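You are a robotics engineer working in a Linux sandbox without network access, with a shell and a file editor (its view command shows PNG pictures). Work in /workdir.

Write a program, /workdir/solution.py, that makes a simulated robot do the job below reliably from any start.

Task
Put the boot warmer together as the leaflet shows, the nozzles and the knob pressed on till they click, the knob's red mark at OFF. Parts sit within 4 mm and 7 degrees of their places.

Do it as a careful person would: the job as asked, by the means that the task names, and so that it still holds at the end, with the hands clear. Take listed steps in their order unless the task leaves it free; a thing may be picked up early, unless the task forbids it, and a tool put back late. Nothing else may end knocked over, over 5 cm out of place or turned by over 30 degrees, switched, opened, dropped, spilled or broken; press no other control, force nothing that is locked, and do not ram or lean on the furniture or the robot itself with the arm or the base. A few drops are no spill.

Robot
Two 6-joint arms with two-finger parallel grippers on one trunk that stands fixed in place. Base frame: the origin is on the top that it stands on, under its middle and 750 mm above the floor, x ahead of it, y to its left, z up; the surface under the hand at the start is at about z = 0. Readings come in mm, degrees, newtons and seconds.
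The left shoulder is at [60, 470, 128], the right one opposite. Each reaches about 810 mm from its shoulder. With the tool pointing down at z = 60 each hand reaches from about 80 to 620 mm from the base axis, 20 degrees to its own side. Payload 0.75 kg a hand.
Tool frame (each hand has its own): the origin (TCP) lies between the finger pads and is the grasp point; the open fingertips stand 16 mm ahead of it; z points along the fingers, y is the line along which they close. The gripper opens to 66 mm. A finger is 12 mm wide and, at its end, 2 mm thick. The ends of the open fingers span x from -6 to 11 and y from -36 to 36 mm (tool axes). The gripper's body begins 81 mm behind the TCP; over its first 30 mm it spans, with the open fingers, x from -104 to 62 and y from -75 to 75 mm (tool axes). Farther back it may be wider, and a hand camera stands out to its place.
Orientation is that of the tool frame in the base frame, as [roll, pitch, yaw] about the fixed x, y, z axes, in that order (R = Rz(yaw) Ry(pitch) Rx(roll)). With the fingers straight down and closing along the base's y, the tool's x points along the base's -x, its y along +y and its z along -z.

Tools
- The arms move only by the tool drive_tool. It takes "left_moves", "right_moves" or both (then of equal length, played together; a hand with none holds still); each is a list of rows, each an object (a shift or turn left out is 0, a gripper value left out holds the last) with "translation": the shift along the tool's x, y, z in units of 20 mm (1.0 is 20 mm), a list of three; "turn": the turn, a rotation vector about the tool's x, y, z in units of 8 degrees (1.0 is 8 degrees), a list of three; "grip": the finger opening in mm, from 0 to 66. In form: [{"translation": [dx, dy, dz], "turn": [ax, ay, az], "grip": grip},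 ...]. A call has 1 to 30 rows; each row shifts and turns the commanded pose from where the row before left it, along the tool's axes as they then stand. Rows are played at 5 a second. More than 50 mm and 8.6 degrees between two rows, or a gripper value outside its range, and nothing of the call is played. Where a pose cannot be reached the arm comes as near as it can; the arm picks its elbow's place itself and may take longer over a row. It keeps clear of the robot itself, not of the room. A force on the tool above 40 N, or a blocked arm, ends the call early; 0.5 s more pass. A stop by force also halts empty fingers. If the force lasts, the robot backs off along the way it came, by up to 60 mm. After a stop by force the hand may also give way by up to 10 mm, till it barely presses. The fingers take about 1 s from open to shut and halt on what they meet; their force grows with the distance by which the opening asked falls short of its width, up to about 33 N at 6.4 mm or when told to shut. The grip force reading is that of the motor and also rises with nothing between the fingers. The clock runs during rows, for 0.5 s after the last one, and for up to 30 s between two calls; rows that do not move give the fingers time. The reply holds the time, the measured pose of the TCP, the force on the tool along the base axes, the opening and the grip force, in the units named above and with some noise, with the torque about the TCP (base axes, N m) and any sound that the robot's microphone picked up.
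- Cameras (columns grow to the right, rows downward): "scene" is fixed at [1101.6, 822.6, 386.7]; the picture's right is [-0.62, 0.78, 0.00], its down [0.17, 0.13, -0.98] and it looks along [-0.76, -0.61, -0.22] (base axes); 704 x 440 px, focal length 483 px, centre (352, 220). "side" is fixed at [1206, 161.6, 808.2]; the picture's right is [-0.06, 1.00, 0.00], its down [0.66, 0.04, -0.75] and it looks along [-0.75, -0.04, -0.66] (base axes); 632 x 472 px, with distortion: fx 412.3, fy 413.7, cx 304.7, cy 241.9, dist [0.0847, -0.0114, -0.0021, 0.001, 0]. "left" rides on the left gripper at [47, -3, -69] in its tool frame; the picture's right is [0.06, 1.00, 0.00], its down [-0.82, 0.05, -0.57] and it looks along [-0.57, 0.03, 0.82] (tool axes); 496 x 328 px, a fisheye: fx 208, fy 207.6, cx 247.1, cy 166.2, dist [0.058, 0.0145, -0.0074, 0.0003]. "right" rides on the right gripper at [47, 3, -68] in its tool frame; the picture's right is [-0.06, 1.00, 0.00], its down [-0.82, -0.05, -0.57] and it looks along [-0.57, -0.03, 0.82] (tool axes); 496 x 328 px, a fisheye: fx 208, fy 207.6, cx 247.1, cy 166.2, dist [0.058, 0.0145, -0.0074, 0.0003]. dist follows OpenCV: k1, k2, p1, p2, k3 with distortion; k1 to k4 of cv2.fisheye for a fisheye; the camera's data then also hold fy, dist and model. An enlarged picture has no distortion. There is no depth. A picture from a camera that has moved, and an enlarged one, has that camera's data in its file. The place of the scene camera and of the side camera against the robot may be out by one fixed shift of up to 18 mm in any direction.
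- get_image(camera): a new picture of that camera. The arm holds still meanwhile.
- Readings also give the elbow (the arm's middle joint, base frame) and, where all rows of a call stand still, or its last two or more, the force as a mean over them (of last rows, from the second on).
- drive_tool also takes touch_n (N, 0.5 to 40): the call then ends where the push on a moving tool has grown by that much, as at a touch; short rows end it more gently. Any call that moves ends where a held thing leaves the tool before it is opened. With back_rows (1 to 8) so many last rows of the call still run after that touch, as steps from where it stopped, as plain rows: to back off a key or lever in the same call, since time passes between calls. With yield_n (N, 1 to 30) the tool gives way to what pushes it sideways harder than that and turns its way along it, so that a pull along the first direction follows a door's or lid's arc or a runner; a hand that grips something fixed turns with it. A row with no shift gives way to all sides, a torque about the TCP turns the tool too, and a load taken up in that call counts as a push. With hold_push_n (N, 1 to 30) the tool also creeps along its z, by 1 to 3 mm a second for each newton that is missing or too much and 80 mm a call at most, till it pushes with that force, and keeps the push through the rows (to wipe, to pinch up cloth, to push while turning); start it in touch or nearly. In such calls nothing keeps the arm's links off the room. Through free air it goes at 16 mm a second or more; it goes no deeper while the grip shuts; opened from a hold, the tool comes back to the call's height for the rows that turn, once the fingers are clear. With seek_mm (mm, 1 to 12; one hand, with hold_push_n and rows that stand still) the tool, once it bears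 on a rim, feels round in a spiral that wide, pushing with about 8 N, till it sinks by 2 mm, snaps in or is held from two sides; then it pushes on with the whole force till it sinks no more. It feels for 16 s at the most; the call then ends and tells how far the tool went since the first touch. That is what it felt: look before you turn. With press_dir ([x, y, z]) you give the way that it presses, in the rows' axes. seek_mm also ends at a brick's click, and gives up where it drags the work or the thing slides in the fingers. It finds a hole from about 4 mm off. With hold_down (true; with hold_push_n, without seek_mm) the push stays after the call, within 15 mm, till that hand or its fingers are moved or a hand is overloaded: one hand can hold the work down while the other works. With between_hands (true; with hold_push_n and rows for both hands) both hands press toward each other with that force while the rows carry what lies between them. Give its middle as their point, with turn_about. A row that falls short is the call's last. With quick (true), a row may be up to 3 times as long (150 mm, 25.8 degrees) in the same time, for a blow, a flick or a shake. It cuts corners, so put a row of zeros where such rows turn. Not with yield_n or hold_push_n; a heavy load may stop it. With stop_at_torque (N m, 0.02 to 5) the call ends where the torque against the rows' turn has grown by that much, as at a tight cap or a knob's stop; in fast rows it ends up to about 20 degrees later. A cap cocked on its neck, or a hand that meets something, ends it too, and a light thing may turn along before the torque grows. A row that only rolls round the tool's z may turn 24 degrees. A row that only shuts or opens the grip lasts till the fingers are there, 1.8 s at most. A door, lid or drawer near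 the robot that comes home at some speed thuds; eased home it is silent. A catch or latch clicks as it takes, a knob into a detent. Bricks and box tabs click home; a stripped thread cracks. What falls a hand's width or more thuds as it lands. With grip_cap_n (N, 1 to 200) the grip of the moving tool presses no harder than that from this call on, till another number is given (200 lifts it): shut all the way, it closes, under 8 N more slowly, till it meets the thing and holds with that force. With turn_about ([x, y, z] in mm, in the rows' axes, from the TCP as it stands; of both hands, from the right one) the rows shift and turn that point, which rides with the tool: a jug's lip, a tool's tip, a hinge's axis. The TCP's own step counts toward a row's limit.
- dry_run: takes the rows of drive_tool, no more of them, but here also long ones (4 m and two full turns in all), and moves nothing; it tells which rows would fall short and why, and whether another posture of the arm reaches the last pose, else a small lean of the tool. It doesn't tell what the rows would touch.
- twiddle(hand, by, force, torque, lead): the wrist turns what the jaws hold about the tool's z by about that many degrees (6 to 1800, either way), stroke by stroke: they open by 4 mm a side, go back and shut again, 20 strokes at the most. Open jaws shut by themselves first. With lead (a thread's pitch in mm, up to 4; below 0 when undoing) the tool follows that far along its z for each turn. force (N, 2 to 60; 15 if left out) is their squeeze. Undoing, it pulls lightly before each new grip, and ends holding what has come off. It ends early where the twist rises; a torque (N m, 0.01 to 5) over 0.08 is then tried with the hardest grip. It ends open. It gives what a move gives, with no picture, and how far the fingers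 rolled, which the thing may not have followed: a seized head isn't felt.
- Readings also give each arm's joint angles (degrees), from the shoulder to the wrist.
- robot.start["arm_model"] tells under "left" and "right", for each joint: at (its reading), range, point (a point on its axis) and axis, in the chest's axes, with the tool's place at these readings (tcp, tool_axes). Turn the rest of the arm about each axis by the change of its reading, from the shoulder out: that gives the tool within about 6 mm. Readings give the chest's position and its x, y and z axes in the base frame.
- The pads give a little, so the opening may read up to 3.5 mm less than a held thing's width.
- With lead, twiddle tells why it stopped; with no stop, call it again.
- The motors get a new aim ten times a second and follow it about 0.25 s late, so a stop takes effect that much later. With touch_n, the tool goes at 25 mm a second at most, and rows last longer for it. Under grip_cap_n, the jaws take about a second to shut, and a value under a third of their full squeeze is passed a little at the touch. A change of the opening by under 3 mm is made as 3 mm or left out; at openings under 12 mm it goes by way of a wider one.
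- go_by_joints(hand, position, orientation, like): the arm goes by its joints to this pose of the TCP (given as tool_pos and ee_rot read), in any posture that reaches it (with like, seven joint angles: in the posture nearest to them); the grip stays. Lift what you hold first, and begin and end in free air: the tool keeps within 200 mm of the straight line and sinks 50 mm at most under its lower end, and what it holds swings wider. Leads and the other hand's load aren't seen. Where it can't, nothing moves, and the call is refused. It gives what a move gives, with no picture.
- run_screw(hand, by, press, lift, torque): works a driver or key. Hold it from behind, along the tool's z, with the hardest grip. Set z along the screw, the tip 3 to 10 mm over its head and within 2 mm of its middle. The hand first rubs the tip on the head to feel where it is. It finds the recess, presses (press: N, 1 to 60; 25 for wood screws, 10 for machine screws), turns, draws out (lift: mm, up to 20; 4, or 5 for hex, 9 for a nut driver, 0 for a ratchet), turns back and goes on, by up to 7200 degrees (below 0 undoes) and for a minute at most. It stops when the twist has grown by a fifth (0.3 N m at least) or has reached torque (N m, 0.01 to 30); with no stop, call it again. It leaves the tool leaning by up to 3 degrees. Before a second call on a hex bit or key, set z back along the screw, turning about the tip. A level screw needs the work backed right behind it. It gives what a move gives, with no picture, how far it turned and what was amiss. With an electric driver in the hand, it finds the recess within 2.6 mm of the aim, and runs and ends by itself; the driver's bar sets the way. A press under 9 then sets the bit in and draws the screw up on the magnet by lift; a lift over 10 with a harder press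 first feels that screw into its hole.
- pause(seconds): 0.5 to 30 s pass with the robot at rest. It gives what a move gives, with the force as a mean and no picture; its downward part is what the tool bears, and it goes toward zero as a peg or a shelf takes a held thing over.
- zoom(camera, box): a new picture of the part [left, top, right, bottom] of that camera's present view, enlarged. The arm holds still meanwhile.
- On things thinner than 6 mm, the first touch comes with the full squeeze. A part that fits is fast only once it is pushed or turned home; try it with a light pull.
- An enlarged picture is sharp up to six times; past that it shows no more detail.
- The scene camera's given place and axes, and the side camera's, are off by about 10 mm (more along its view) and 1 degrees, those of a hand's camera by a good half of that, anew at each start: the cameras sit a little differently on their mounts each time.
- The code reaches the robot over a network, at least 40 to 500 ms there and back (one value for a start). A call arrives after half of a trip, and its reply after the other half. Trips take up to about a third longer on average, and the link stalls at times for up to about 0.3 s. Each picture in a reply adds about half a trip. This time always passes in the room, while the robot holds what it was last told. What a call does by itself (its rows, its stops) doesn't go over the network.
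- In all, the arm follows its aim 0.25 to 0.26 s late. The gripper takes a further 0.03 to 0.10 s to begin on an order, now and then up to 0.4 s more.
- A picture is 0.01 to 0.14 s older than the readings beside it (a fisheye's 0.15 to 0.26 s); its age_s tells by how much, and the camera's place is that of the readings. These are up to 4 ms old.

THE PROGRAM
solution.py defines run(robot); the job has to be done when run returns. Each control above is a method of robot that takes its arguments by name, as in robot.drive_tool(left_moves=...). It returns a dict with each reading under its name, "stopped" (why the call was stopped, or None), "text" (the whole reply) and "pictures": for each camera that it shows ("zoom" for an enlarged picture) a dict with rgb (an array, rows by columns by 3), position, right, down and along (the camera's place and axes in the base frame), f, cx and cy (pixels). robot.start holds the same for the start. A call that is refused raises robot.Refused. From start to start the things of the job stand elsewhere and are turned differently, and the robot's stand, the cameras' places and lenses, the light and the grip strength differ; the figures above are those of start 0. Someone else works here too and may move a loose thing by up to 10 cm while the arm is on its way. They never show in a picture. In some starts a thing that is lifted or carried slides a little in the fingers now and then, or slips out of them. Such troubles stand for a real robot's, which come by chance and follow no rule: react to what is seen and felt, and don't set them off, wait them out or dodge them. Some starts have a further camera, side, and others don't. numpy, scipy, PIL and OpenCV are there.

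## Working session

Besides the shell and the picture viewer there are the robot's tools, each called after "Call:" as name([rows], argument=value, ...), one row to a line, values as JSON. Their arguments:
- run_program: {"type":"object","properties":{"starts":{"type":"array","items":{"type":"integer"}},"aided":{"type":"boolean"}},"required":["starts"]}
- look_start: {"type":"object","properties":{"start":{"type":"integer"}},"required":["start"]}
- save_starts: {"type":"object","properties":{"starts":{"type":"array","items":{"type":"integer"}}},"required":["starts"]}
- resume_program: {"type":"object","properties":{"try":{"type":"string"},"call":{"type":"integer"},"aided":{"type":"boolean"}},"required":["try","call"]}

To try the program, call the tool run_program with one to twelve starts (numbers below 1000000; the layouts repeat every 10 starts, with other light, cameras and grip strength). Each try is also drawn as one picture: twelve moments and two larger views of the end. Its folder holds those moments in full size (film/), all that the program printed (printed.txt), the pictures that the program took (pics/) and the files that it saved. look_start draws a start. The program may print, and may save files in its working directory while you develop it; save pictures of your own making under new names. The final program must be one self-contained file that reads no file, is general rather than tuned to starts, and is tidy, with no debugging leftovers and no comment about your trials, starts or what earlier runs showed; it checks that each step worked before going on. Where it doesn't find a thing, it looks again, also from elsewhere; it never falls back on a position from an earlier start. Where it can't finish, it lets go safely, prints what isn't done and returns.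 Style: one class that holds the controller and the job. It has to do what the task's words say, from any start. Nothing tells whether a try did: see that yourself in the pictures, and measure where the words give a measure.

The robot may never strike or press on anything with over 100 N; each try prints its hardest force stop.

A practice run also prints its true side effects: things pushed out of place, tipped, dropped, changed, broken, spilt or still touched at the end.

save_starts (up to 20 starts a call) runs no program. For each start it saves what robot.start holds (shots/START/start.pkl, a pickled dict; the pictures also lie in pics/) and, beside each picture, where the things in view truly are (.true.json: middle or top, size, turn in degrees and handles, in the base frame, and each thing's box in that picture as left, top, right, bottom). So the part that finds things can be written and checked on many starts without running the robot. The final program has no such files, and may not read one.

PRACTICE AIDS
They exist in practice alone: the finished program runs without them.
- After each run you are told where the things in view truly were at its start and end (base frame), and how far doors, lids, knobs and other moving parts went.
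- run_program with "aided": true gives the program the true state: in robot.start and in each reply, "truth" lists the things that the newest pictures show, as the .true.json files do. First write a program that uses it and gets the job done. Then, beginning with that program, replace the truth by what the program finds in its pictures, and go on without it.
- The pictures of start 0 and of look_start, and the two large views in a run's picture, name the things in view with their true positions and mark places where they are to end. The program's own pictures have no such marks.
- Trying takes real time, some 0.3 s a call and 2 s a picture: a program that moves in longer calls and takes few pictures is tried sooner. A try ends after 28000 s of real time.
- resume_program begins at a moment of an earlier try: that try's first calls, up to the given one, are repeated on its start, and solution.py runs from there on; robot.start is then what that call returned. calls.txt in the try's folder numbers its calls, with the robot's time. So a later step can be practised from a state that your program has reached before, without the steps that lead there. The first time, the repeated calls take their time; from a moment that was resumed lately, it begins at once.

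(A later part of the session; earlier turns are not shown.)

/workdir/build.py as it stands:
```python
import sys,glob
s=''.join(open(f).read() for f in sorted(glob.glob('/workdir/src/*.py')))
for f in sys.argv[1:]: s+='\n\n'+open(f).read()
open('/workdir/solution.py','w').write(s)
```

```bash
cd /workdir && cat src/m_job.py; grep -n "def resting_spread" -A12 src/*.py; grep -n "def refit" -A22 src/*.py;  grep -n "def pressing_holds" -A16 src/*.py; grep -n "def spread_of" -A8 src/*.py
```

```text
# ---------------------------------------------------------------- the controller and the job

WORKPLACE = np.array([420.0, 0.0, 30.0])
UNKNOWN_TOP = hull(corners((170, 1200), (-900, 380), (0, 270)))
ROBOT_STAND = [hull(rings([(46, 0), (46, 1000)], 12))] + \
    [hull(rings([(115, 0), (115, 30), (70, 110)], 8, (60, y, 0))) for y in (-470, 470)]
KEEP_OUT = ROBOT_STAND + [hull(corners((-700, -210), (-900, 900), (0, 480)))] + \
    [hull(corners((-300, 1200), (720 * side, 1400 * side), (0, 480))) for side in (-1, 1)]
FAR_SIDE = hull(corners((170, 1200), (430, 900), (0, 140)))
NEAR_PLACES = corners(np.arange(-530, 460, 10), np.arange(-170, 310, 10), (0,))
ALL_PLACES = corners(np.arange(-690, 690, 10), np.arange(-170, 620, 10), (0,))
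NEAR_SPACE = corners(np.arange(-450, 400, 10), np.arange(-170, 260, 10), np.arange(0, 250, 10))
SEARCH_ROUNDS = [[(-280, 10, 20), (230, 10, 20), (0, 130, 20)],
                 [(-480, 80, 20), (-250, 300, 20), (280, 380, 20), (480, 120, 20)],
                 [(-300, 150, 20), (-100, -100, 20), (150, -80, 20), (350, 220, 20), (50, 500, 20)]]
ASIDE = [pose(about(2, yaw * DEG), (x, y, 0)) for x in (20, 55) for y in (185, 215) for yaw in (-12, 3, 18)]
SNAP, HARDEST_PUSH, KNOB_PUSH = "snap", 30, 22
FOUND, LIKELY, PLAIN = 0.37, 0.88, 1.15
MOST_STEPS, MOST_SETBACKS = 70, 8
PARKED = np.array([0, -22, 85, 0, 85, 0]) * DEG


class BootWarmerJob:
    """Measures arms, cameras and things from pictures, then puts the warmer together in the leaflet's order.

    A step that does not go as planned raises a RuntimeError; the job then looks at everything again and goes on."""

    def __init__(self, robot):
        self.robot, self.reply, self.lenses = robot, robot.start, robot.start["pictures"]
        self.troubles = (RuntimeError, ValueError, IndexError, robot.Refused)
        self.rng = np.random.default_rng(0)
        self.arms = [self.new_arm(side) for side in ("left", "right")]
        self.fixed = {name: np.eye(4) for name in self.lenses if name not in ("left", "right")}
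        self.base = self.board = self.leaflet = self.leaflet_home = None
        self.parts, self.sightings = [], []
        self.surveyed, self.setbacks, self.focus, self.mark_error = False, 0, WORKPLACE, 0.0

    # ------------------------------------------------------------ moving

    def new_arm(self, side):
        arm = Record(side=side, offsets=np.zeros(6), lens=np.eye(4), play=np.ones(6), held=None, grasp=None,
                     shoulder=np.add(self.reply["chest position"], self.reply["arm_model"][side]["point"][1]))
        self.read(arm)
        arm.aim = arm.read + friction(arm.shoulder, arm.read)[0]
        arm.mount = inverse(tool_pose(arm.shoulder, arm.read)) @ camera_pose(self.lenses[side])
        return arm

    def read(self, arm):
        """Takes the arm's state from the last reply; the tool's position refines the rounded joint readings."""
        joints = np.delete(self.reply[arm.side + "_joint angles"], 2) * JOINT_SIGNS[arm.side] * DEG
        miss = self.reply[arm.side + "_tool_pos"] - tool_pose(arm.shoulder, joints)[:3, 3]
        arm.read = joints + np.linalg.pinv(jacobian(arm.shoulder, joints)[:3]) @ miss
        arm.opening = self.reply[arm.side + "_opening"]

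    def joints(self, arm):
        return arm.read + arm.offsets

    def tool(self, arm):
        return tool_pose(arm.shoulder, self.joints(arm))

    def send(self, arm, aims, grip=None, **options):
        """Sends the motors' aims as rows, and returns what the robot told. A stop is trouble."""
        rows, told, last = [], "", arm.aim
        for aim in aims:
            whole = gap(*tool_pose(arm.shoulder, np.array([last, aim])))
            count = int(max(np.linalg.norm(whole[:3]) / 40, np.linalg.norm(whole[3:]) / (7 * DEG))) + 1
            poses = tool_pose(arm.shoulder, np.linspace(last, aim, count + 1))
            for step in inverse(poses[:-1]) @ poses[1:]:
                rows.append({"translation": (step[:3, 3] / 20).tolist(),
                             "turn": (turn_of(step[:3, :3]) / (8 * DEG)).tolist()})
            last = aim
        if grip is not None:
            rows[0]["grip"] = float(np.clip(grip, 0, OPEN))
        for first in range(0, len(rows), 30):
            self.reply = self.robot.drive_tool(**{arm.side + "_moves": rows[first:first + 30]}, **options)
            told += self.reply["text"]
            self.read(arm)
            if self.reply["stopped"]:
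                arm.aim, self.focus = arm.read, np.clip(self.tool(arm)[:3, 3], (150, -250, 30), (700, 300, 30))
                raise RuntimeError(self.reply["stopped"])
        arm.aim = last
        return told

    def follow(self, arm, path, grip=None, free=True):
        """Drives along true joint angles. Each joint's aim leads by what its friction costs, and at the end
        returns to where the joint does not creep. In free air, the outcome corrects the record of the aim."""
        start = arm.read
        path = np.vstack([start, path - arm.offsets, path[-1] - arm.offsets])
        sag, slack = np.moveaxis([friction(arm.shoulder, q) for q in path], 1, 0)
        slack, way = slack * arm.play, np.zeros(path.shape)
        for k in range(len(path) - 1):
            step = path[k + 1] - path[k]
            way[k:] = np.where(abs(step) > 1e-6, np.sign(step), way[k])
        told = self.send(arm, np.vstack([path + sag + way * slack, path[-1] + sag[-1]]), grip)
        if free:
            arm.aim = np.where(abs(path[-1] - start) > slack[-1], arm.read + sag[-1], arm.aim)
        return told

    def feel_play(self, arm):
        """Measures the width of each joint's friction band by rocking the arm a little."""
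        middle, lags = arm.aim, []
        for way in (-1, 1, -1, 1):
            self.send(arm, np.linspace(arm.aim, middle + way * ROCKING, 5)[1:])
            lags.append(way * np.sign(ROCKING) * (arm.aim - arm.read))
        sag, slack = friction(arm.shoulder, arm.read)
        arm.play = np.clip(np.mean(lags, axis=0) / slack, 0.4, 2.5)
        self.send(arm, [arm.aim - np.sign(ROCKING) * slack * arm.play])
        arm.aim = arm.read + sag

    def glide(self, arm, goal, step=7.0, grip=None, free=True):
        """Moves the tool to a pose on a straight line."""
        here = self.tool(arm)
        change = gap(here, goal)
        count = int((np.linalg.norm(change[:3]) + 150 * np.linalg.norm(change[3:])) / step) + 1
        path = posture(arm.shoulder, twist(np.outer(np.arange(1, count + 1) / count, change), here[:3, 3]) @ here)
        if leeway(path).min() < min(-6, leeway(self.joints(arm)) - 1):
            raise RuntimeError("the %s hand cannot reach along that line" % arm.side)
        return self.follow(arm, path, grip, free)

    def settle(self, arm, goal, across=0.6, along=2.0, point=np.zeros(3)):
        """Corrects the tool's pose till a point that rides with it is within these level and upright limits.

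        A joint can't make a step much smaller than its friction band, so other joints take such steps over."""
        limits = spread_of((across, across, along), 0.9)
        for _ in range(6):
            here, q = self.tool(arm), self.joints(arm)
            miss = gap(here @ shift(point), goal @ shift(point)) / limits
            if np.linalg.norm(miss) < 1:
                return
            if np.linalg.norm(gap(here, goal)[:3]) > 8:
                self.glide(arm, goal)
                continue
            rates = jacobian(arm.shoulder, q)
            rates[:3] += np.cross(rates[3:].T, here[:3, :3] @ point).T
            least, used = 0.3 * friction(arm.shoulder, q)[1] * arm.play, np.ones(6, bool)
            while used.any():
                usable = rates * used * least / limits[:, None]
                steps = np.linalg.solve(usable.T @ usable + 0.0005 * np.eye(6), usable.T @ miss)
                if abs(steps[used]).min() >= 1:
                    break
                used[np.where(used, abs(steps), np.inf).argmin()] = False
            else:
                return
            self.follow(arm, (q + steps * least)[None])

    def rise(self, arm):
        """Opens the hand, tips the arm back till it is above anything on the table, and swings it in if need be."""
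        path = self.joints(arm) - np.outer(np.arange(1, 16), (0, 2.5 * DEG, 0, 0, 0, 0))
        path = path[:(tool_pose(arm.shoulder, path)[:, 2, 3] < 330).sum() + 1]
        ahead = path[-1] * (path[-1, 0] * arm.shoulder[1] < 0, 1, 1, 1, 1, 1)
        self.follow(arm, np.vstack([path, between(path[-1], ahead, 24, True)]), OPEN)

    def furniture(self):
        return [t for t in (self.base, self.board, self.leaflet) if t]

    def solids_but(self, *left_out):
        return solids_of(t for t in self.furniture() + self.parts if not among(t, left_out))

    def obstacles(self, arm):
        other = self.arms[arm is self.arms[0]]
        return self.solids_but(arm.held) + KEEP_OUT + ([] if self.surveyed else [UNKNOWN_TOP]) + \
            arm_solids(other.shoulder, self.joints(other), other.opening)

    def skin(self, arm):
        if arm.held is None:
            return hand_skin(arm.opening)
        return np.vstack([hand_skin(arm.opening), carry(arm.grasp, arm.held.model.skin)])

    def inward(self, points):
        """The level shifts that would bring these points well over the board."""
        local = carry(inverse(self.board.pose), points)
        return (local.clip(-BOARD_CORE, BOARD_CORE) - local) @ self.board.pose[:3, :3].T

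    def risk(self, arm, tools):
        """How much would be at stake with the held part at these tool poses: high up, near the table's edge, or,
        for the knob, over a socket."""
        middles = carry(tools, [middle_of(thing(arm.held.model, arm.grasp))])[..., 0, :]
        from_sockets = clearance(solids_of([self.base])[1:], middles * (1, 1, 0) + SOCKET_TOP * UP)
        return (middles[..., 2] / 90) ** 2 + (np.linalg.norm(self.inward(middles), axis=-1) / 40) ** 2 + \
            (arm.held.model is KNOB) * (35 - from_sockets).clip(0)

    def go(self, arm, goal, grip=None):
        """Takes the arm to a posture by a way that is clear of everything known. A part is carried low and slowly."""
        skin = self.skin(arm) if grip is None else np.vstack([self.skin(arm), hand_skin(grip)])
        careful, step = ([(30, partial(self.risk, arm))], 15) if arm.held else ([], 24)
        for margin, risk in careful + [(30, None), (16, None), (9, None)]:
            way = find_route(arm.shoulder, self.joints(arm), goal, skin, self.obstacles(arm), margin, risk)
            if way is not None:
                return self.follow(arm, np.vstack([between(a, b, step, True) for a, b in zip(way, way[1:])]), grip)
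        raise RuntimeError("no clear way for the %s arm" % arm.side)

    def park(self, arm):
        if travel(self.joints(arm), PARKED) > 80:
            self.go(arm, PARKED)

    def call_up(self, arm):
        """Makes way for an arm by parking the other one."""
        self.park(self.arms[arm is self.arms[0]])

    # ------------------------------------------------------------ looking

    def look(self, camera, point, radius):
        """An enlarged view of the ball of this radius around the point, or None if the camera can't show it."""
        lens, own = self.lenses[camera], next((arm for arm in self.arms if arm.side == camera), None)
        if own:
            read = tool_pose(own.shoulder, own.read)
            correction = self.tool(own) @ own.lens @ inverse(read)
            eye = correction @ read @ own.mount
        else:
            correction = self.fixed[camera]
            eye = correction @ camera_pose(lens)
        ray = carry(inverse(eye), [point])[0]
        size = np.array(lens["rgb"].shape[1::-1])
        middle, half = lens_pixel(lens, ray), max(8.0, lens["f"] * np.arctan2(radius, np.linalg.norm(ray)))
        low, high = np.maximum(middle - half, 0).astype(int), np.minimum(middle + half, size).astype(int)
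        if ray[2] <= 0 or (high - low).min() < min(half, size[1]) / 2:
            return None
        picture = self.robot.zoom(camera=camera, box=[*low.tolist(), *high.tolist()])["pictures"]["zoom"]
        blockers = [s for arm in self.arms for s in
                    (arm_solids(arm.shoulder, self.joints(arm), arm.opening)[-2 if arm is own else 0:])]
        view = make_view(picture, correction, blockers)
        view.arm = own
        if own:
            view.joints, view.mount = own.read, inverse(read) @ view.read
        return view

    def viewpoint(self, arm, point, distance, earlier=()):
        """A posture from which the hand's camera sees the point, as unlike the earlier views as may be."""
        count = 1500
        heading, tilt, roll, stretch = self.rng.uniform((-np.pi, 0, -np.pi, 1), (np.pi, 48 * DEG, np.pi, 1.7),
                                                        (count, 4)).T
        sight = pointing(heading, tilt, roll)
        axes = sight @ about(1, SIGHT)
        eyes = point - sight[..., 2] * (distance * stretch)[:, None]
        q = posture(arm.shoulder, pose(axes, eyes - axes @ LENS))
        merit = -60 * stretch - 0.3 * tilt / DEG - 0.015 * travel(q, self.joints(arm))
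        if earlier:
            directions = unit(point - np.array([view.pose[:3, 3] for view in earlier]))
            merit += np.minimum(np.arccos((sight[..., 2] @ directions.T).max(1).clip(-1, 1)) / DEG, 35)
        own = [view.joints for view in earlier if view.arm is arm]
        if own:
            merit += 0.3 * np.minimum(abs(q[:, None] - own)[..., 3:], 50 * DEG).sum(2).min(1) / DEG
        solids = self.obstacles(arm)
        screens = solids_of(t for t in self.furniture() if clearance(solids_of([t]), np.array([point]))[0] > 0)
        for k in [k for k in np.argsort(-merit) if leeway(q[k]) > 6][:200]:
            if arm_room(arm.shoulder, q[k], self.skin(arm), solids) > 32 and \
                    not hidden(screens, np.array([point]), eyes[k])[0]:
                return q[k]
        return None

    def look_from_elsewhere(self, arm, point, distance, earlier=()):
        """Moves the hand's camera to a new viewpoint and returns its wide view, or None if there is none."""
        q = self.viewpoint(arm, point, distance, earlier)
        if q is None:
            return None
        self.call_up(arm)
        self.go(arm, q)
        tool = self.tool(arm)
        return self.look(arm.side, carry(tool, [LENS + about(1, -SIGHT) @ (0, 0, 100)])[0], 55)

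    # ------------------------------------------------------------ calibration

    def register(self, views, things, frame, spread, blurs=(10, 5, 2.5), needed=0.5, points=50):
        """Corrects the pose of one camera's views by the known things in them, or returns None if they don't fit."""
        fit = full_fit(views, things, frame, spread, self.solids_but(*things), blurs)
        for view in views:
            view.maps.clear()
        if fit.score < needed or fit.count < points:
            return None
        for view in views:
            view.pose = inverse(fit.motion) @ view.pose
        return fit

    def sight_base(self, view, shifts, turns):
        """Keeps a hand's view of the base for the calibration, if it shows the base well."""
        spread = spread_of(shifts, turns)
        fit = self.register([view], [self.base, self.board], view.pose, spread)
        if fit:
            view.anchor = inverse(self.base.pose) @ view.pose
            view.doubt = spread[:, None] * inverse(fit.sureness) * spread
            self.sightings.append(view)

    def sight_fingers(self, arm, views):
        """Finds the camera's place on the hand from views of the open fingers."""
        views = [Record(**{**vars(view), "blockers": [], "pose": arm.lens @ view.mount}) for view in views]
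        view, spread = views[0], spread_of(7, 0.6)
        fit = full_fit(views, [thing(fingers_model(OPEN))], view.pose, spread, blurs=(16, 8, 4, 2.5))
        view.pose = inverse(fit.motion) @ view.pose
        view.doubt, view.anchor = spread[:, None] * inverse(fit.sureness) * spread, None
        for used in views:
            used.maps.clear()
        if fit.score > 0.4:
            self.sightings = [s for s in self.sightings if s.arm is not arm or s.anchor is not None] + [view]
            arm.lens = view.pose @ inverse(view.mount)

    def calibrate(self):
        """Fits both arms' joint offsets, their cameras' mounts and the base's pose to all sightings."""
        spread = np.r_[np.tile(np.r_[np.array([1.2, 0.6, 0.6, 2, 2, 3]) * DEG, spread_of(8, 0.6)], 2), 50, 50, 0.2]
        floors = [np.diag(spread_of(0.3, 0.1) ** 2), np.diag(spread_of(0.7, 0.15) ** 2)]
        weights = [np.linalg.cholesky(inverse(view.doubt + floors[view.anchor is not None])).T
                   for view in self.sightings]
        base = self.base.pose

        def apply(x):
            x = x * spread
            for arm, own in zip(self.arms, x[:24].reshape(2, 12)):
                arm.offsets, arm.lens = own[:6], twist(own[6:], LENS)
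            return base @ pose(about(2, x[26]), (x[24], x[25], 0))

        def misfit(x):
            where, out = apply(x), [x]
            for view, weight in zip(self.sightings, weights):
                expected, found = view.arm.lens @ view.mount, view.pose
                if view.anchor is not None:
                    expected, found = self.expected_pose(view), where @ view.anchor
                out.append(weight @ gap(np.eye(4), inverse(found) @ expected))
            return np.concatenate(out)

        change = apply(least_squares(misfit, np.zeros(27), loss="soft_l1", f_scale=2.0).x) @ inverse(base)
        for t in self.furniture() + self.parts:
            t.pose = change @ t.pose
        self.fixed = {name: change @ correction for name, correction in self.fixed.items()}
        for view in self.sightings:
            if view.anchor is not None:
                view.pose = self.base.pose @ view.anchor

    def expected_pose(self, view):
        """Where the calibration says that a hand's camera was for a view."""
        return tool_pose(view.arm.shoulder, view.joints + view.arm.offsets) @ view.arm.lens @ view.mount

    def find_base(self, arm):
        """Looks down on the workplace, from one viewpoint after another, till the base is recognised."""
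        views = []
        for attempt in range(6):
            point = WORKPLACE + min(attempt, 2) * self.rng.uniform(-80, 80, 3) * (1, 1, 0)
            view = self.look_from_elsewhere(arm, point, 400, views)
            if view is None:
                continue
            views.append(view)
            found = []
            for at in sweep([view], BASE, BOARD_TOP, WORKPLACE, 6):
                fit = full_fit([view], [thing(BASE, at)], at, spread_of(10, (3, 3, 4)))
                found.append((fit.score * min(1, fit.count / 120), fit.motion @ at))
            score, at = max(found, key=lambda f: f[0], default=(0, None))
            if score > 0.55:
                level = pose(about(2, np.arctan2(at[1, 0], at[0, 0])), (at[0, 3], at[1, 3], BOARD_TOP))
                view.pose = level @ inverse(at) @ view.pose
                self.base, self.board = thing(BASE, level), thing(BOARD, level @ BOARD_FROM_BASE)
                self.sight_base(view, 5, 1)
                return view
        raise RuntimeError("the warmer's base was not found")

    def get_bearings(self):
        """Finds the base, calibrates arms and cameras on it, and returns the views of the whole workplace."""
        for arm in self.arms:
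            self.rise(arm)
        views = []
        for arm in self.arms:
            self.call_up(arm)
            fingers = [self.look(arm.side, self.tool(arm)[:3, 3], 50)]
            self.sight_fingers(arm, fingers)
            if self.base is None:
                views.append(self.find_base(arm))
            ends = sorted(carry(self.base.pose, [(-270, 10, 20), (230, 10, 20)]),
                          key=lambda end: np.linalg.norm(end - arm.shoulder))
            middle = carry(self.base.pose, [(0, 20, 50)])[0]
            for k, point in enumerate([middle, ends[0], ends[0], middle, ends[0], middle]):
                view = self.look_from_elsewhere(arm, point, 380, views)
                if view is not None:
                    views.append(view)
                    self.sight_base(view, *((10, 3) if k < 2 else (5, 1)))
                    if k in (1, 4):
                        fingers.append(self.look(arm.side, self.tool(arm)[:3, 3], 50))
                        self.sight_fingers(arm, fingers)
                    self.calibrate()
                    if k == 0:
                        self.feel_play(arm)
        self.park(self.arms[1])
        self.board.pose = fine_fit(views, [self.board], self.board.pose, level_spread(4),
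                                   solids_of([self.base])).motion @ self.board.pose
        return views

src/e_find.py:124:def resting_spread(part, reach):
src/e_find.py-125-    """How a part at rest may differ from its record: a standing one hardly leans or changes its height."""
src/e_find.py-126-    if part.pose[2, 2] > np.cos(4 * DEG):
src/e_find.py-127-        return spread_of((reach, reach, 2), (1, 1, 0.01))
src/e_find.py-128-    return spread_of(reach, (1.5 * reach, 1.5 * reach, 0.01))
src/e_find.py-129-
src/e_find.py-130-
src/e_find.py-131-def clashes(part, solids):
src/e_find.py-132-    """Whether a part would lie well inside one of the solids. The knob is small enough to sink into a socket."""
src/e_find.py-133-    middle, core = part.model.length / 2 * UP, 0.1 if part.model is KNOB else (0.6, 0.6, 0.45)
src/e_find.py-134-    return clearance(solids, carry(part.pose, middle + (part.model.skin - middle) * core), 5.0).min() < 0
src/e_find.py-135-
src/e_find.py-136-
src/e_find.py:115:def refit(views, part, spread, others, rough=()):
src/e_find.py-116-    """Moves a part's pose to where the views show it. The spread is given in the part's axes, about its middle."""
src/e_find.py-117-    frame = part.pose @ shift(part.model.length / 2 * UP)
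src/e_find.py-118-    start = rough_fit(views, [part], frame, spread, others, rough) if rough else np.eye(4)
src/e_find.py-119-    fit = fine_fit(views, [part], frame, spread, others, start)
src/e_find.py-120-    fit.pose = fit.motion @ part.pose
src/e_find.py-121-    return fit
src/e_find.py-122-
src/e_find.py-123-
src/e_find.py-124-def resting_spread(part, reach):
src/e_find.py-125-    """How a part at rest may differ from its record: a standing one hardly leans or changes its height."""
src/e_find.py-126-    if part.pose[2, 2] > np.cos(4 * DEG):
src/e_find.py-127-        return spread_of((reach, reach, 2), (1, 1, 0.01))
src/e_find.py-128-    return spread_of(reach, (1.5 * reach, 1.5 * reach, 0.01))
src/e_find.py-129-
src/e_find.py-130-
src/e_find.py-131-def clashes(part, solids):
src/e_find.py-132-    """Whether a part would lie well inside one of the solids. The knob is small enough to sink into a socket."""
src/e_find.py-133-    middle, core = part.model.length / 2 * UP, 0.1 if part.model is KNOB else (0.6, 0.6, 0.45)
src/e_find.py-134-    return clearance(solids, carry(part.pose, middle + (part.model.skin - middle) * core), 5.0).min() < 0
src/e_find.py-135-
src/e_find.py-136-
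src/e_find.py-137-def floats(part, solids):
src/f_plan.py:45:def pressing_holds(model):
src/f_plan.py-46-    """The poses in which the tips of the shut fingers bear on the middle of a part's top."""
src/f_plan.py-47-    holds = []
src/f_plan.py-48-    for tilt in range(5, 60, 10):
src/f_plan.py-49-        for roll, corner in ((0, FINGER[0, 2]), (180, FINGER[0, 0])):
src/f_plan.py-50-            axes = pointing(0.0, tilt * DEG, roll * DEG)
src/f_plan.py-51-            holds.append((pose(axes, model.length * UP - axes @ corner), -tilt / 20 - roll / 180))
src/f_plan.py-52-    return holds
src/f_plan.py-53-
src/f_plan.py-54-
src/f_plan.py-55-def loose_holds(part, room, rng, count=80000):
src/f_plan.py-56-    """Random holds that will do for moving a part elsewhere, and how much each is liked.
src/f_plan.py-57-
src/f_plan.py-58-    Closing fingers turn a lying part into line with them, which it needs room for. A part on its head is taken
src/f_plan.py-59-    from aside, so that it can be laid down."""
src/f_plan.py-60-    model, upright = part.model, standing(part)
src/f_plan.py-61-    heading, roll = rng.uniform(-np.pi, np.pi, (2, count))
src/d_vision.py:201:def spread_of(shifts, turns):
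src/d_vision.py-202-    return np.r_[np.ones(3) * shifts, np.ones(3) * turns * DEG]
src/d_vision.py-203-
src/d_vision.py-204-
src/d_vision.py-205-def level_spread(reach):
src/d_vision.py-206-    return spread_of((reach, reach, 0.01), (0.01, 0.01, reach / 3))
src/d_vision.py-207-
src/d_vision.py-208-
src/d_vision.py-209-def sweep(views, model, height, middle, blur, keep=4):
```

```bash
cd /workdir && cat x_dev.py x4.py x_log.py dv.sh; sed -n 1,200p src/b_models.py | grep -n "NOZZLE\|TUBE\|depth\|def seat" 
```

```text
def draw(v,things,others=(),s=1,col=(255,0,255),im=None):
    if im is None: im=cv2.resize(v.rgb[:,:,::-1],None,fx=s,fy=s,interpolation=cv2.INTER_CUBIC)
    X,u,n=visible_edges(v,things,others,6)
    for a in (u+0.5)*s-0.5: cv2.circle(im,(int(round(a[0]*8)),int(round(a[1]*8))),5,col,-1,cv2.LINE_AA,3)
    return im
class Dev(BootWarmerJob):
    count=0;first=0
    def say(self,*a):
        print(len(self.robot.log)-1+self.first,'%.0f'%self.reply['t'],*a,file=self.out,flush=True)
    def note(self,tag,views=(),part=None,fit=None,seat=None,**k):
        o=''
        if fit: o+=' score %.2f n%d'%(fit.score,fit.count)
        if fit and tag in('pick','hold','joint','seated'):
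            c=middle_of(part);o+=' moved %s %s'%(carry(fit.motion,[c])[0]-c,turn_of(fit.motion[:3,:3])/DEG)
        if seat:
            r=inverse(seat_pose(seat))@part.pose;o+=' vs seat %s lean %s'%(r[:3,3],r[:2,2]/DEG)+(' yaw %.1f'%(np.arctan2(r[1,0],r[0,0])/DEG) if part.model is KNOB else '')
        if 'goal' in k:
            a=k['arm'];g=gap(k['goal']@k['grasp'],self.tool(a)@k['grasp']);o+=' off %s %s F %s op %.1f'%(g[:3],g[3:]/DEG,np.array(self.reply[a.side+"_wrist_force"]),a.opening)
        if 'told' in k: o+=' '+' | '.join(l for l in k['told'].split('\n') if any(w in l for w in('sound','click','hear','micro')))
        if 'way' in k:
            w=k['way'];o+=' %s m%.1f at %s%s'%(w.part.model.name,w.merit,middle_of(w.part).round(),'' if standing(w.part) else 'L')
            if np.isfinite(w.merit):
                h=w.holds[0];o+=' %s %s tilt%.0f%s z%.0f b%.0f sk%.0f op%.0f q%s'%(w.arm.side,'seat' if w.seat else 'PINCH',np.arccos(-h[2,2])/DEG,' flip' if h[2,0]>0 else '',aim_of(h)[2],np.linalg.norm(h[:3,3]-aim_of(h)),np.arcsin(abs(h[2,1]))/DEG,w.opening,(posture(w.arm.shoulder,w.part.pose@h)/DEG).round())
        if 'text' in k: o+=' '+str(k['text'])
        if isinstance(k.get('text'),(ValueError,IndexError)):
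            import traceback;o+=traceback.format_exc()
        if views: o+=' #%d'%self.count
        for v in views:
            im=draw(v,[part],self.solids_but(part,*[a.held for a in self.arms],*[p for p in self.parts if p.model is part.model and np.linalg.norm(middle_of(p)-middle_of(part))<30]))
            if seat: im=draw(v,[seat.host],solids_of([part]),col=(0,255,255),im=im)
            cv2.putText(im,'%d %s'%(self.count,tag),(4,20),0,0.7,(0,0,255),2)
            cv2.imwrite('n%03d.jpg'%self.count,im);self.count+=1
        self.say(tag+o)
    def survey(self):
        super().survey();self.say([(p.model.name[:5],round(float(p.merit),2)) for p in self.parts],list(self.fixed))
    def advance(self,model):
        self.keep('s%d.pkl'%(len(self.robot.log)-1+self.first));super().advance(model)
    def keep(self,name):
        st={k:v for k,v in vars(self).items() if k not in('robot','reply','out','sightings','survey','troubles')};st['sightings']=[]
        pickle.dump(st,open(name,'wb'))
    @classmethod
    def resumed(cls,rb,path,n=None):
        j=cls.__new__(cls);j.robot=rb;j.troubles=(RuntimeError,rb.Refused);j.reply=rb.start;j.out=open('dev.txt','w');j.restore(path)
        if n is not None: j.lenses=pickle.load(open('/workdir/shots/%d/start.pkl'%n,'rb'))['pictures']
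        return j
    def restore(self,path):
        st=pickle.load(open(path,'rb'));models={m.name:m for m in KIT+(BASE,BOARD,LEAFLET)}
        self.__dict__.update(st)
        for t in self.furniture()+self.parts: t.model=models[t.model.name]
        self.first=int(''.join(c for c in path.split('/')[-1] if c.isdigit()))
RESUME=None
def run(robot):
    import traceback
    rb=Spy(robot)
    try:
        if RESUME:
            j=Dev.resumed(rb,RESUME);j.survey=lambda:None;j.mark_error=0
        else:
            j=Dev(rb);j.out=open('dev.txt','w')
        j.do();print('cpu %.0f'%time.process_time())
    except Exception: print(traceback.format_exc()[-900:])
    finally:
        for name,kw,r in rb.log[1:]: r.pop('pictures',None)
        rb.save()
import pickle,time
np.set_printoptions(precision=2,suppress=True,linewidth=170)
class Spy:
    def __init__(s,rb): s.rb=rb;s.start=rb.start;s.Refused=rb.Refused;s.log=[('start',{},rb.start)];s.truth=rb.start.get('truth')
    def __getattr__(s,name):
        def call(**kw):
            r=getattr(s.rb,name)(**kw);s.log.append((name,kw,r));return r
        return call
    def save(s):
        pickle.dump(s.log,open('log.pkl','wb'))
def slim(v):
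    d={k:x for k,x in vars(v).items() if k not in('layers','maps')};return Record(**d)
# usage: dv.sh RUNGLOB [pattern]
for d in /workdir/runs/$1*; do echo "== $d"; grep -E "${2:-plan|TROUBLE|rest|slide|track|stock|snap|^[0-9]+ [0-9]+ \[}" $d/dev.txt | sed 's/\.\([] ]\)/\1/g; s/  */ /g; s/\[ /[/g; s/ \]/]/g' | cut -c1-${3:-190}; done
58:SHORT_TUBE = tube("short tube", 105, (58,))
59:LONG_TUBE = tube("long tube", 165, (75, 58, 110))
60:MITTEN_NOZZLE = turned("mitten nozzle", [(17.5, 2), (17.5, 0), (20.4, 0), (20.4, 28), (13, 68), (8, 74), (0, 74)],
63:BOOT_NOZZLE = turned("boot nozzle", [(17.5, 2), (17.5, 0), (20.4, 0), (20.4, 20), (25, 32), (25, 50), (20, 62),
67:KIT = (KNOB, SHORT_TUBE, SHORT_TUBE, MITTEN_NOZZLE, MITTEN_NOZZLE, LONG_TUBE, LONG_TUBE, BOOT_NOZZLE, BOOT_NOZZLE)
```

```bash
cd /workdir && cp -r src old/src_v28 && python3 build.py x_log.py x_dev.py x4.py
```

```text
(no output)
```

Call:
run_program(starts=[133,143], aided=true)

```text
start 133: the program ran to its end; ended at 1214 s after 552 calls; force stops 0; side effects: none; picture: runs/043_start133/film.png
truly, at the start (base frame, mm): long air tube middle [157.0, -204.0, 18.0], turned 143.0 degrees; short air tube middle [263.0, 55.0, 62.0], turned 157.0 degrees; short air tube middle [584.0, 35.0, 53.0], turned -81.0 degrees; long air tube middle [682.0, 134.0, 83.0], turned -64.0 degrees; boot nozzle middle [229.0, -238.0, 25.0], turned 176.0 degrees; mitten nozzle middle [360.0, -108.0, 28.0], turned 117.0 degrees; mitten nozzle middle [545.0, 206.0, 46.0], turned -156.0 degrees; boot nozzle middle [744.0, 189.0, 25.0], turned -45.0 degrees; timer knob middle [490.0, 246.0, 19.0], turned 10.0 degrees; boot warmer leaflet middle [177.0, 235.0, 133.0], turned 30.0 degrees;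 boot warmer base middle [442.0, 53.0, 46.0], turned 45.0 degrees; warmer parts board middle [421.0, 74.0, 15.0], turned 45.0 degrees
truly, at the end (base frame, mm): long air tube middle [354.0, 5.0, 140.0], turned -92.0 degrees; short air tube middle [445.0, 95.0, 110.0], turned -177.0 degrees; short air tube middle [399.0, 50.0, 110.0], turned -107.0 degrees; long air tube middle [490.0, 140.0, 140.0], turned -128.0 degrees; boot nozzle middle [354.0, 5.0, 236.0], turned 165.0 degrees; mitten nozzle middle [399.0, 50.0, 179.0], turned 167.0 degrees; mitten nozzle middle [445.0, 95.0, 179.0], turned -141.0 degrees; boot nozzle middle [490.0, 140.0, 236.0], turned 82.0 degrees; timer knob middle [469.0, 26.0, 67.0], turned 44.0 degrees; yellow t-shirt middle [554.0, 600.0, 34.0], its own corners (two of the hem, then the upper outer ends) [[581.0, 663.0, 1.0], [578.0, 594.0, 1.0], [470.0, 528.0, 1.0], [510.0, 620.0, 1.0]], the middle of its top edge [528.0, 604.0, 62.0], 17% lying open; boot warmer leaflet middle [181.0, 235.0, 133.0], turned 30.0 degrees
done: the boot warmer is put together
cpu 128

start 143: the program ran to its end; ended at 1119 s after 540 calls; force stops 0; side effects: none; picture: runs/043_start143/film.png
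truly, at the start (base frame, mm): long air tube middle [157.0, -204.0, 18.0], turned 143.0 degrees; short air tube middle [263.0, 55.0, 62.0], turned 156.0 degrees; short air tube middle [584.0, 34.0, 53.0], turned -81.0 degrees; long air tube middle [682.0, 134.0, 83.0], turned -64.0 degrees; boot nozzle middle [229.0, -238.0, 25.0], turned 176.0 degrees; mitten nozzle middle [360.0, -108.0, 28.0], turned 117.0 degrees; mitten nozzle middle [545.0, 206.0, 46.0], turned -156.0 degrees; boot nozzle middle [744.0, 189.0, 25.0], turned -45.0 degrees; timer knob middle [490.0, 245.0, 19.0], turned 10.0 degrees; boot warmer leaflet middle [178.0, 235.0, 133.0], turned 30.0 degrees; boot warmer base middle [442.0, 53.0, 46.0], turned 45.0 degrees; warmer parts board middle [421.0, 74.0, 15.0], turned 45.0 degrees
truly, at the end (base frame, mm): long air tube middle [354.0, 5.0, 140.0], turned -87.0 degrees; short air tube middle [445.0, 96.0, 110.0], turned -178.0 degrees; short air tube middle [399.0, 50.0, 110.0], turned -46.0 degrees; long air tube middle [490.0, 142.0, 140.0], turned -128.0 degrees; boot nozzle middle [354.0, 5.0, 236.0], turned 115.0 degrees; mitten nozzle middle [399.0, 51.0, 179.0], turned -107.0 degrees; mitten nozzle middle [445.0, 96.0, 179.0], turned -141.0 degrees; boot nozzle middle [490.0, 141.0, 236.0], turned 79.0 degrees; timer knob middle [469.0, 27.0, 67.0], turned 45.0 degrees; yellow t-shirt middle [555.0, 600.0, 34.0], its own corners (two of the hem, then the upper outer ends) [[581.0, 663.0, 1.0], [578.0, 593.0, 1.0], [470.0, 528.0, 1.0], [510.0, 619.0, 1.0]], the middle of its top edge [529.0, 603.0, 63.0], 17% lying open; boot warmer leaflet middle [172.0, 234.0, 133.0], turned 31.0 degrees
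done: the boot warmer is put together
cpu 123
```

```bash
cd /workdir; for s in 133 143; do echo == $s; tail -42 runs/043_start$s/dev.txt | sed 's/\.\([] ]\)/\1/g; s/  */ /g; s/\[ /[/g; s/ \]/]/g' | cut -c1-190 | grep -v "^[0-9]* [0-9]* \(soft\|firm\|track\|stock\|found\)" | tail -27; done; ls runs/043_start133/*.pkl | tr '\n' ' '
```

```text
== 133
463 1011 rest (array([631.85, 340.24, 33.5]), array([0., 0., 1]))
466 1027 hold score 0.84 n126 moved [0.11 0.44 -0.14] [0.3 -0.19 0.17] #104
471 1036 push 3 off [0.34 0.89 0.97] [0.01 -0.05 0.27] F [-2.2 -0.1 1.6] op 52.3 
475 1041 rested score 0.79 n185
475 1041 plan boot nozzle m-1.0 at [633 342 35] left seat tilt45 z42 b0 sk0 op66 q[-3 36 84 -54 40 85]
478 1051 pick score 0.66 n180 moved [-0.74 -0.7 0.39] [0.21 0.1 0] #105
491 1075 grip off [-0.96 -0.9 0.06] [-0.16 -0.08 -0.11] F [1.9 0.2 0] op 48.4
491 1075 lift (array([-50.18, -50.1 , -0]), array([True, True, True, True]))
493 1078 hold score 0.75 n146 moved [-0.59 -0.48 0.74] [0.03 -0.09 0] #106
497 1093 hold score 0.80 n92 moved [0.09 0.22 -0.1] [-0.05 -0.04 -0] #107
497 1093 hand score 0.63 n55 vs seat [0.83 -1.71 25.32] lean [0.48 0.38] #108
499 1093 joint score 0.72 n318 moved [0 -0.05 0.13] [0.01 0.19 0] vs seat [0.82 -1.82 25.45] lean [0.57 0.54] #109
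506 1104 hold score 0.74 n98 moved [0.48 -0.35 -0.07] [-0.12 -0.23 0] #112
506 1104 hand score 0.59 n61 vs seat [0.17 0.39 28.87] lean [-0.36 -0.8] #113
508 1104 joint score 0.67 n324 moved [0.56 -0.37 -0.61] [0.03 0.19 0] vs seat [0.68 0.64 28.26] lean [-0.25 -0.64] #114
514 1115 above off [-0.14 -1.06 24.71] [-0.49 -0.09 -0.02] F [-2.1 1 -1.8] op 48.0
515 1118 entry off [1.87 -2.12 6.18] [0.04 -0.22 -0.28] F [-0.7 2.3 0.9] op 48.0 
517 1122 push 3 off [1.39 -0.89 5.85] [-0.36 -0.79 -0.03] F [-0.6 0.4 4] op 48.0 
518 1123 push 7 off [1.5 -0.99 5.75] [-0.39 -0.82 -0.04] F [0.2 0.3 8.2] op 48.0 
519 1124 push 11 off [1.07 -1.03 4.98] [-0.44 -0.5 -0.22] F [-0.8 1.8 10.7] op 48.0 
521 1127 push 3 off [1.48 -0.71 5.07] [-0.42 -0.61 -0.05] F [-2 1.7 3.2] op 48.0 
522 1128 push 7 off [1.49 -0.81 4.97] [-0.42 -0.61 -0.06] F [0.9 -0.7 9.7] op 48.0 
523 1130 push 11 off [1.19 -1.11 4.78] [-0.54 -0.56 -0.11] F [-0.5 0.9 11.5] op 48.0 
524 1131 push 15 off [0.97 -0.53 4.18] [-0.34 -0.43 -0.14] F [-1.9 2.5 14.1] op 48.0 
525 1132 push 18 off [1.07 -0.03 -0.1] [0.06 -0.08 -0.27] F [0.1 0.5 18.4] op 48.0 heard: snap
529 1138 seated score 0.87 n158 moved [3.65 -0.92 1.42] [0.15 0.44 0] vs seat [2.18 2.72 1.45] lean [0.32 0.33] #117
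539 1168 slide (np.float64(-0.7064595670947084), array([176.15, 232.35]), array([-0 , 0 , 29.84]))
== 143
461 939 hold score 0.75 n137 moved [0.93 -0.36 0.75] [0.04 -0.36 -1.44] #101
461 939 rest (array([632.97, 338.77, 33.5]), array([0., 0., 1]))
464 954 hold score 0.74 n141 moved [0.49 1 0.41] [0.29 -0.16 0.72] #102
469 963 push 3 off [0.27 0.18 1.1] [0.12 -0.01 0.13] F [-0.2 0 1] op 52.1 
473 968 rested score 0.73 n187
473 968 plan boot nozzle m-1.0 at [633 339 34] left seat tilt45 z42 b0 sk0 op66 q[-3 36 84 -54 39 84]
476 976 pick score 0.63 n181 moved [-0.14 -0.83 0.78] [0.56 0.34 0] #103
483 990 grip off [0.61 0.18 0.21] [-0.09 0.4 -0.28] F [-2.3 0.1 0.8] op 47.5
483 990 lift (array([-49.52, -49.28, -0]), array([True, True, True, True]))
485 994 hold score 0.76 n154 moved [-0.48 -0.05 0.44] [-0.04 -0.73 -0.01] #104
489 1008 hold score 0.73 n100 moved [0.04 0.46 0.14] [0.26 -0.01 -0.02] #105
489 1008 hand score 0.67 n63 vs seat [1.05 0.21 28.86] lean [0.46 -0.02] #106
491 1008 joint score 0.66 n322 moved [0.81 -0.53 -1] [-0.11 0.01 0] vs seat [1.92 0.69 27.86] lean [0.37 0.03] #107
493 1010 hold score 0.75 n100 moved [0.21 -0.3 -0.17] [-0.15 0.07 0.01] #110
493 1010 hand score 0.63 n57 vs seat [-0.77 -0.82 27.94] lean [0.24 0.05] #111
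495 1010 joint score 0.69 n325 moved [1.44 -0.74 -1.96] [-0.12 -0.11 0] vs seat [0.59 0.2 25.97] lean [0.08 0] #112
500 1019 above off [-0.1 0.17 23.2] [0 0.36 0.04] F [-0.7 0.5 -0.8] op 47.5
501 1022 entry off [1.21 -1.31 9] [-0.43 -0.26 0.12] F [1.4 -0.7 1.8] op 47.5 
503 1026 push 3 off [1.69 -0.16 5.49] [-0.71 -0.51 0.12] F [0 0.7 8.4] op 47.5 
504 1027 push 7 off [1.19 -0.15 5.17] [-0.45 -0.58 0.1] F [1.5 -1.4 11.3] op 47.5 
505 1028 push 11 off [0.58 0.14 4.47] [-0.31 -0.41 0.09] F [-0.7 -1.4 12.7] op 47.5 
507 1030 push 3 off [0.76 0.62 4.38] [-0.31 -0.23 0.14] F [1.8 -0.9 5.4] op 47.5 
508 1032 push 7 off [0.77 0.53 4.28] [-0.29 -0.32 0.06] F [2.3 -1.8 10.8] op 47.5 
509 1033 push 11 off [0.78 0.23 4.09] [-0.4 -0.29 0.06] F [0.4 -0.7 13] op 47.5 
510 1034 push 15 off [-0.36 1.1 0.3] [0.1 0.34 0.08] F [-0.6 0.2 12.2] op 47.5 heard: snap
514 1039 seated score 0.87 n152 moved [3.66 0.13 1.5] [0.46 0.76 0] vs seat [0.97 3.07 1.55] lean [0.74 0.49] #115
527 1076 slide (np.float64(-0.6580104864370877), array([176.91, 231.7]), array([-0 , 0 , 29.75]))
runs/043_start133/log.pkl runs/043_start133/s115.pkl runs/043_start133/s156.pkl runs/043_start133/s206.pkl runs/043_start133/s250.pkl runs/043_start133/s294.pkl runs/043_start133/s339.pkl runs/043_start133/s385.pkl runs/043_start133/s428.pkl runs/043_start133/s440.pkl runs/043_start133/s475.pkl runs/043_start133/s65.pkl 
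```

```bash
cd /workdir && sed -n 40,100p src/b_models.py; sed -n 1,44p src/f_plan.py; grep -n "def seat_pose" -B1 -A6 src/*.py; grep -n "def best_hold" -A32 src/*.py; grep -n "def ease(" -A22 src/*.py
```

```text
    outer = profile[pieces[0][0]:pieces[-1][1] + 1]
    heights = np.linspace(0, length, int(length / 11) + 2)
    skin = rings(np.vstack([outer, np.c_[np.interp(heights, outer[:, 1], outer[:, 0]), heights]]), 10)
    return shape([(np.eye(4), profile)], solids=[hull(rings(profile[a:b + 1])) for a, b in pieces],
                 name=name, length=length, radius=radius, outer=outer, skin=skin, **more)


def tube(name, length, grips):
    collar = length - 26
    return turned(name, [(13, 2), (13, 0), (16, 0), (16, collar), (18.6, collar), (18.6, collar + 6),
                         (16, collar + 6), (16, length), (13, length), (13, length - 2)],
                  [(2, 3), (4, 5), (6, 7)], width=32, tint="pale", lean=1.0, clicks=False,
                  grips=grips, pinches=(22, 42, length - 46, length - 4), backs=(0, 6), tilt=45)


KNOB = turned("knob", [(0, 0), (15.7, 0), (15.7, 18.5), (14.6, 20), (0, 20)], [(1, 3)],
              width=31.5, tint="pale", lean=0.0, clicks=True,
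              grips=(11,), pinches=(12,), backs=(11, 13), tilt=25)
SHORT_TUBE = tube("short tube", 105, (58,))
LONG_TUBE = tube("long tube", 165, (75, 58, 110))
MITTEN_NOZZLE = turned("mitten nozzle", [(17.5, 2), (17.5, 0), (20.4, 0), (20.4, 28), (13, 68), (8, 74), (0, 74)],
                       [(2, 5)], width=40.8, tint="orange", lean=-10.5, clicks=True,
                       grips=(18, 31, 42), pinches=(16, 30, 46), backs=(3, 7), tilt=45)
BOOT_NOZZLE = turned("boot nozzle", [(17.5, 2), (17.5, 0), (20.4, 0), (20.4, 20), (25, 32), (25, 50), (20, 62),
                                     (8, 67), (0, 67)],
                     [(2, 3), (3, 7)], width=50, tint="dark", lean=0.0, clicks=True,
                     grips=(42, 52), pinches=(43, 52), backs=(0, 6), tilt=45)
KIT = (KNOB, SHORT_TUBE, SHORT_TUBE, MITTEN_NOZZLE, MITTEN_NOZZLE, LONG_TUBE, LONG_TUBE, BOOT_NOZZLE, BOOT_NOZZLE)

BOARD_TOP, PEG_TOP = 9.0, 20.0
BASE_TOP, SOCKET_TOP, SOCKET_FLOOR, SHAFT_TOP, KNOB_SEAT = 48.0, 73.0, 48.5, 61.5, 48.5
INNER_SOCKETS, OUTER_SOCKETS = ((-32, 28), (32, 28)), ((-96, 28), (96, 28))
SHAFT = (0, -38)
SPIGOT, MARK_TOP = 20.0, 20.3


def base_model():
    """The warmer's base: origin under its middle, x along its length, y from the dial to the sockets."""
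    round_off = 10
    inner = corners((-120, 120), (-60, 60), (13, BASE_TOP - round_off))
    lathes = [(pose(swing(UP, unit(a - b)), b), [(round_off, 0), (round_off, np.linalg.norm(a - b))])
              for i, a in enumerate(inner) for b in inner[:i] if (a != b).sum() == 1]
    ball = unit(np.array([c for c in corners(*[(-1, 0, 1)] * 3) if c.any()])) * round_off
    solids = [hull((inner[:, None] + ball).reshape(-1, 3))]
    for x, y in INNER_SOCKETS + OUTER_SOCKETS:
        lathes.append((shift((x, y, 0)), [(22.7, BASE_TOP), (22.7, SOCKET_TOP), (18, SOCKET_TOP),
                                          (17.5, SOCKET_TOP - 3)]))
        solids.append(hull(rings([(22.7, BASE_TOP), (22.7, SOCKET_TOP - 1)], at=(x, y, 0))))
    lathes.append((shift(SHAFT + (0,)), [(3, BASE_TOP), (3, SHAFT_TOP), (0, SHAFT_TOP)]))
    lathes.append((shift((-85, -42, 0)), [(3.7, BASE_TOP), (3.7, BASE_TOP + 1.3), (0, BASE_TOP + 1.3)]))
    return shape(lathes, solids=solids, name="base", tint="green", spots=corners((-80, 0, 80), (-50, -15), (BASE_TOP,)))


def loop(points):
    return [(points[i - 1], points[i]) for i in range(len(points))]


def board_model():
    """The parts board, with its origin in the middle of its top."""
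    top = np.array([(-300, -110, 0), (300, -110, 0), (300, 110, 0), (-300, 110, 0)], float)
    foot = top - BOARD_TOP * UP


# ---------------------------------------------------------------- choosing how to hold a part

AZIMUTHS = pose(about(2, np.arange(36) * 10 * DEG))
STANDOFF, LIFT = 55.0, 40.0


def spread_for(model):
    """The opening with which the hand comes up to a part."""
    return min(OPEN, model.width + 20)


def seat_pose(seat):
    return seat.host.pose @ seat.local


def hold_of(height, back, tilt, roll):
    """The tool's pose in a part's frame, with the fingers aimed at a height on its axis."""
    axes = pointing(0.0, tilt * DEG, roll * DEG)
    return pose(axes, height * UP - back * axes[:, 2])


def aim_of(hold):
    """The point on a part's axis at which a hold's fingers are aimed."""
    return (hold[2, 3] - hold[2, 2] * (hold[:2, 3] @ hold[:2, 2]) / max(hold[:2, 2] @ hold[:2, 2], 1e-9)) * UP


def clears_body(holds, points):
    """Whether, with each hold, these points of a part stay well away from the gripper's body."""
    return clearance(HAND_SOLIDS, carry(inverse(holds), points), 13.0).min(-1) > 12


def firm_holds(model):
    """The holds from one azimuth with which a part can be put on, each with how much it is liked.

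    With the fingers near level, the hand's camera looks up into the room and sees the seat poorly."""
    choices = [(hold_of(height, back, tilt, roll),
                -abs(tilt - model.tilt) / 25 - max(0, tilt - 75) / 10 - 0.5 * rank - 0.4 * deep - roll / 70)
               for rank, height in enumerate(model.grips) for deep, back in enumerate(model.backs)
               for tilt in (range(5, 70, 10) if model is KNOB else range(25, 100, 10)) for roll in (0, 180)]
    return [(hold, liking) for hold, liking in choices if clears_body(hold, model.skin)]


src/f_plan.py-13-
src/f_plan.py:14:def seat_pose(seat):
src/f_plan.py-15-    return seat.host.pose @ seat.local
src/f_plan.py-16-
src/f_plan.py-17-
src/f_plan.py-18-def hold_of(height, back, tilt, roll):
src/f_plan.py-19-    """The tool's pose in a part's frame, with the fingers aimed at a height on its axis."""
src/f_plan.py-20-    axes = pointing(0.0, tilt * DEG, roll * DEG)
src/f_plan.py:117:def best_hold(shoulder, opening, least, choices, stations, keyed):
src/f_plan.py-118-    """The best of some holds, from any azimuth, that serves at all stations: poses of the part, each with its scene.
src/f_plan.py-119-
src/f_plan.py-120-    Returns its merit, if over the least, and the hold at each station. A keyed part allows only one azimuth."""
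src/f_plan.py-121-    def merge(tables):
src/f_plan.py-122-        return tables[0] + sum(t if keyed else t.max(-1, keepdims=True) for t in tables[1:])
src/f_plan.py-123-
src/f_plan.py-124-    holds, liking = map(np.array, zip(*choices))
src/f_plan.py-125-    holds, best = AZIMUTHS @ holds[:, None], (-np.inf, [])
src/f_plan.py-126-    hopes = merge([reach_ease(shoulder, at @ holds, opening) for at, _ in stations]).max(1) + liking
src/f_plan.py-127-    for k in np.argsort(-hopes)[:150]:
src/f_plan.py-128-        if hopes[k] <= max(best[0], least) + 0.6:
src/f_plan.py-129-            break
src/f_plan.py-130-        tables = []
src/f_plan.py-131-        for at, scene in stations:
src/f_plan.py-132-            if not tables or np.isfinite(tables[-1]).any():
src/f_plan.py-133-                tables.append(ease(shoulder, at @ holds[k], opening, scene))
src/f_plan.py-134-        total = merge(tables) + liking[k]
src/f_plan.py-135-        if total.max() > max(best[0], least):
src/f_plan.py-136-            best = total.max(), [holds[k, (total if keyed else table).argmax()] for table in tables]
src/f_plan.py-137-    return best
src/f_plan.py-138-
src/f_plan.py-139-
src/f_plan.py-140-def best_loose_hold(shoulder, opening, least, choices, stations):
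src/f_plan.py-141-    """The same for a great many holds, each from its own azimuth, at a single station.
src/f_plan.py-142-
src/f_plan.py-143-    Of the less promising ones, only a sample is examined."""
src/f_plan.py-144-    (holds, liking), ((at, scene),), best = choices, stations, (-np.inf, [])
src/f_plan.py-145-    hopes = liking + np.concatenate([reach_ease(shoulder, at @ some, opening) for some in np.array_split(holds, 8)])
src/f_plan.py-146-    ranks = np.arange(4800) + np.linspace(0, 1, 4800) ** 3 * max(0, np.isfinite(hopes).sum() - 4801)
src/f_plan.py-147-    for some in np.array_split(np.argsort(-hopes)[ranks.astype(int) % len(hopes)], 80):
src/f_plan.py-148-        if hopes[some[0]] <= max(best[0], least) + 0.4:
src/f_plan.py-149-            break
src/f_plan.py:104:def ease(shoulder, tools, opening, scene):
src/f_plan.py-105-    """The ease of grasps with regard to a scene's floor, which may be all but touched, and its hurdles."""
src/f_plan.py-106-    out = reach_ease(shoulder, tools, opening)
src/f_plan.py-107-    fit = np.isfinite(out)
src/f_plan.py-108-    if fit.any():
src/f_plan.py-109-        points = carry(tools[fit], hand_skin(opening))
src/f_plan.py-110-        floor = np.minimum(clearance(scene.floor, points, 15.0), points[..., 2]).min(-1)
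src/f_plan.py-111-        costs = hindrances(shoulder, tools[fit], opening, scene.hurdles)
src/f_plan.py-112-        out[fit] -= np.where(floor > 0.5, 1.5 * np.exp(-floor / 2.5), np.inf) + \
src/f_plan.py-113-            sum(np.minimum(cost, h.price) for cost, h in zip(costs, scene.hurdles))
src/f_plan.py-114-    return out
src/f_plan.py-115-
src/f_plan.py-116-
src/f_plan.py-117-def best_hold(shoulder, opening, least, choices, stations, keyed):
src/f_plan.py-118-    """The best of some holds, from any azimuth, that serves at all stations: poses of the part, each with its scene.
src/f_plan.py-119-
src/f_plan.py-120-    Returns its merit, if over the least, and the hold at each station. A keyed part allows only one azimuth."""
src/f_plan.py-121-    def merge(tables):
src/f_plan.py-122-        return tables[0] + sum(t if keyed else t.max(-1, keepdims=True) for t in tables[1:])
src/f_plan.py-123-
src/f_plan.py-124-    holds, liking = map(np.array, zip(*choices))
src/f_plan.py-125-    holds, best = AZIMUTHS @ holds[:, None], (-np.inf, [])
src/f_plan.py-126-    hopes = merge([reach_ease(shoulder, at @ holds, opening) for at, _ in stations]).max(1) + liking
```

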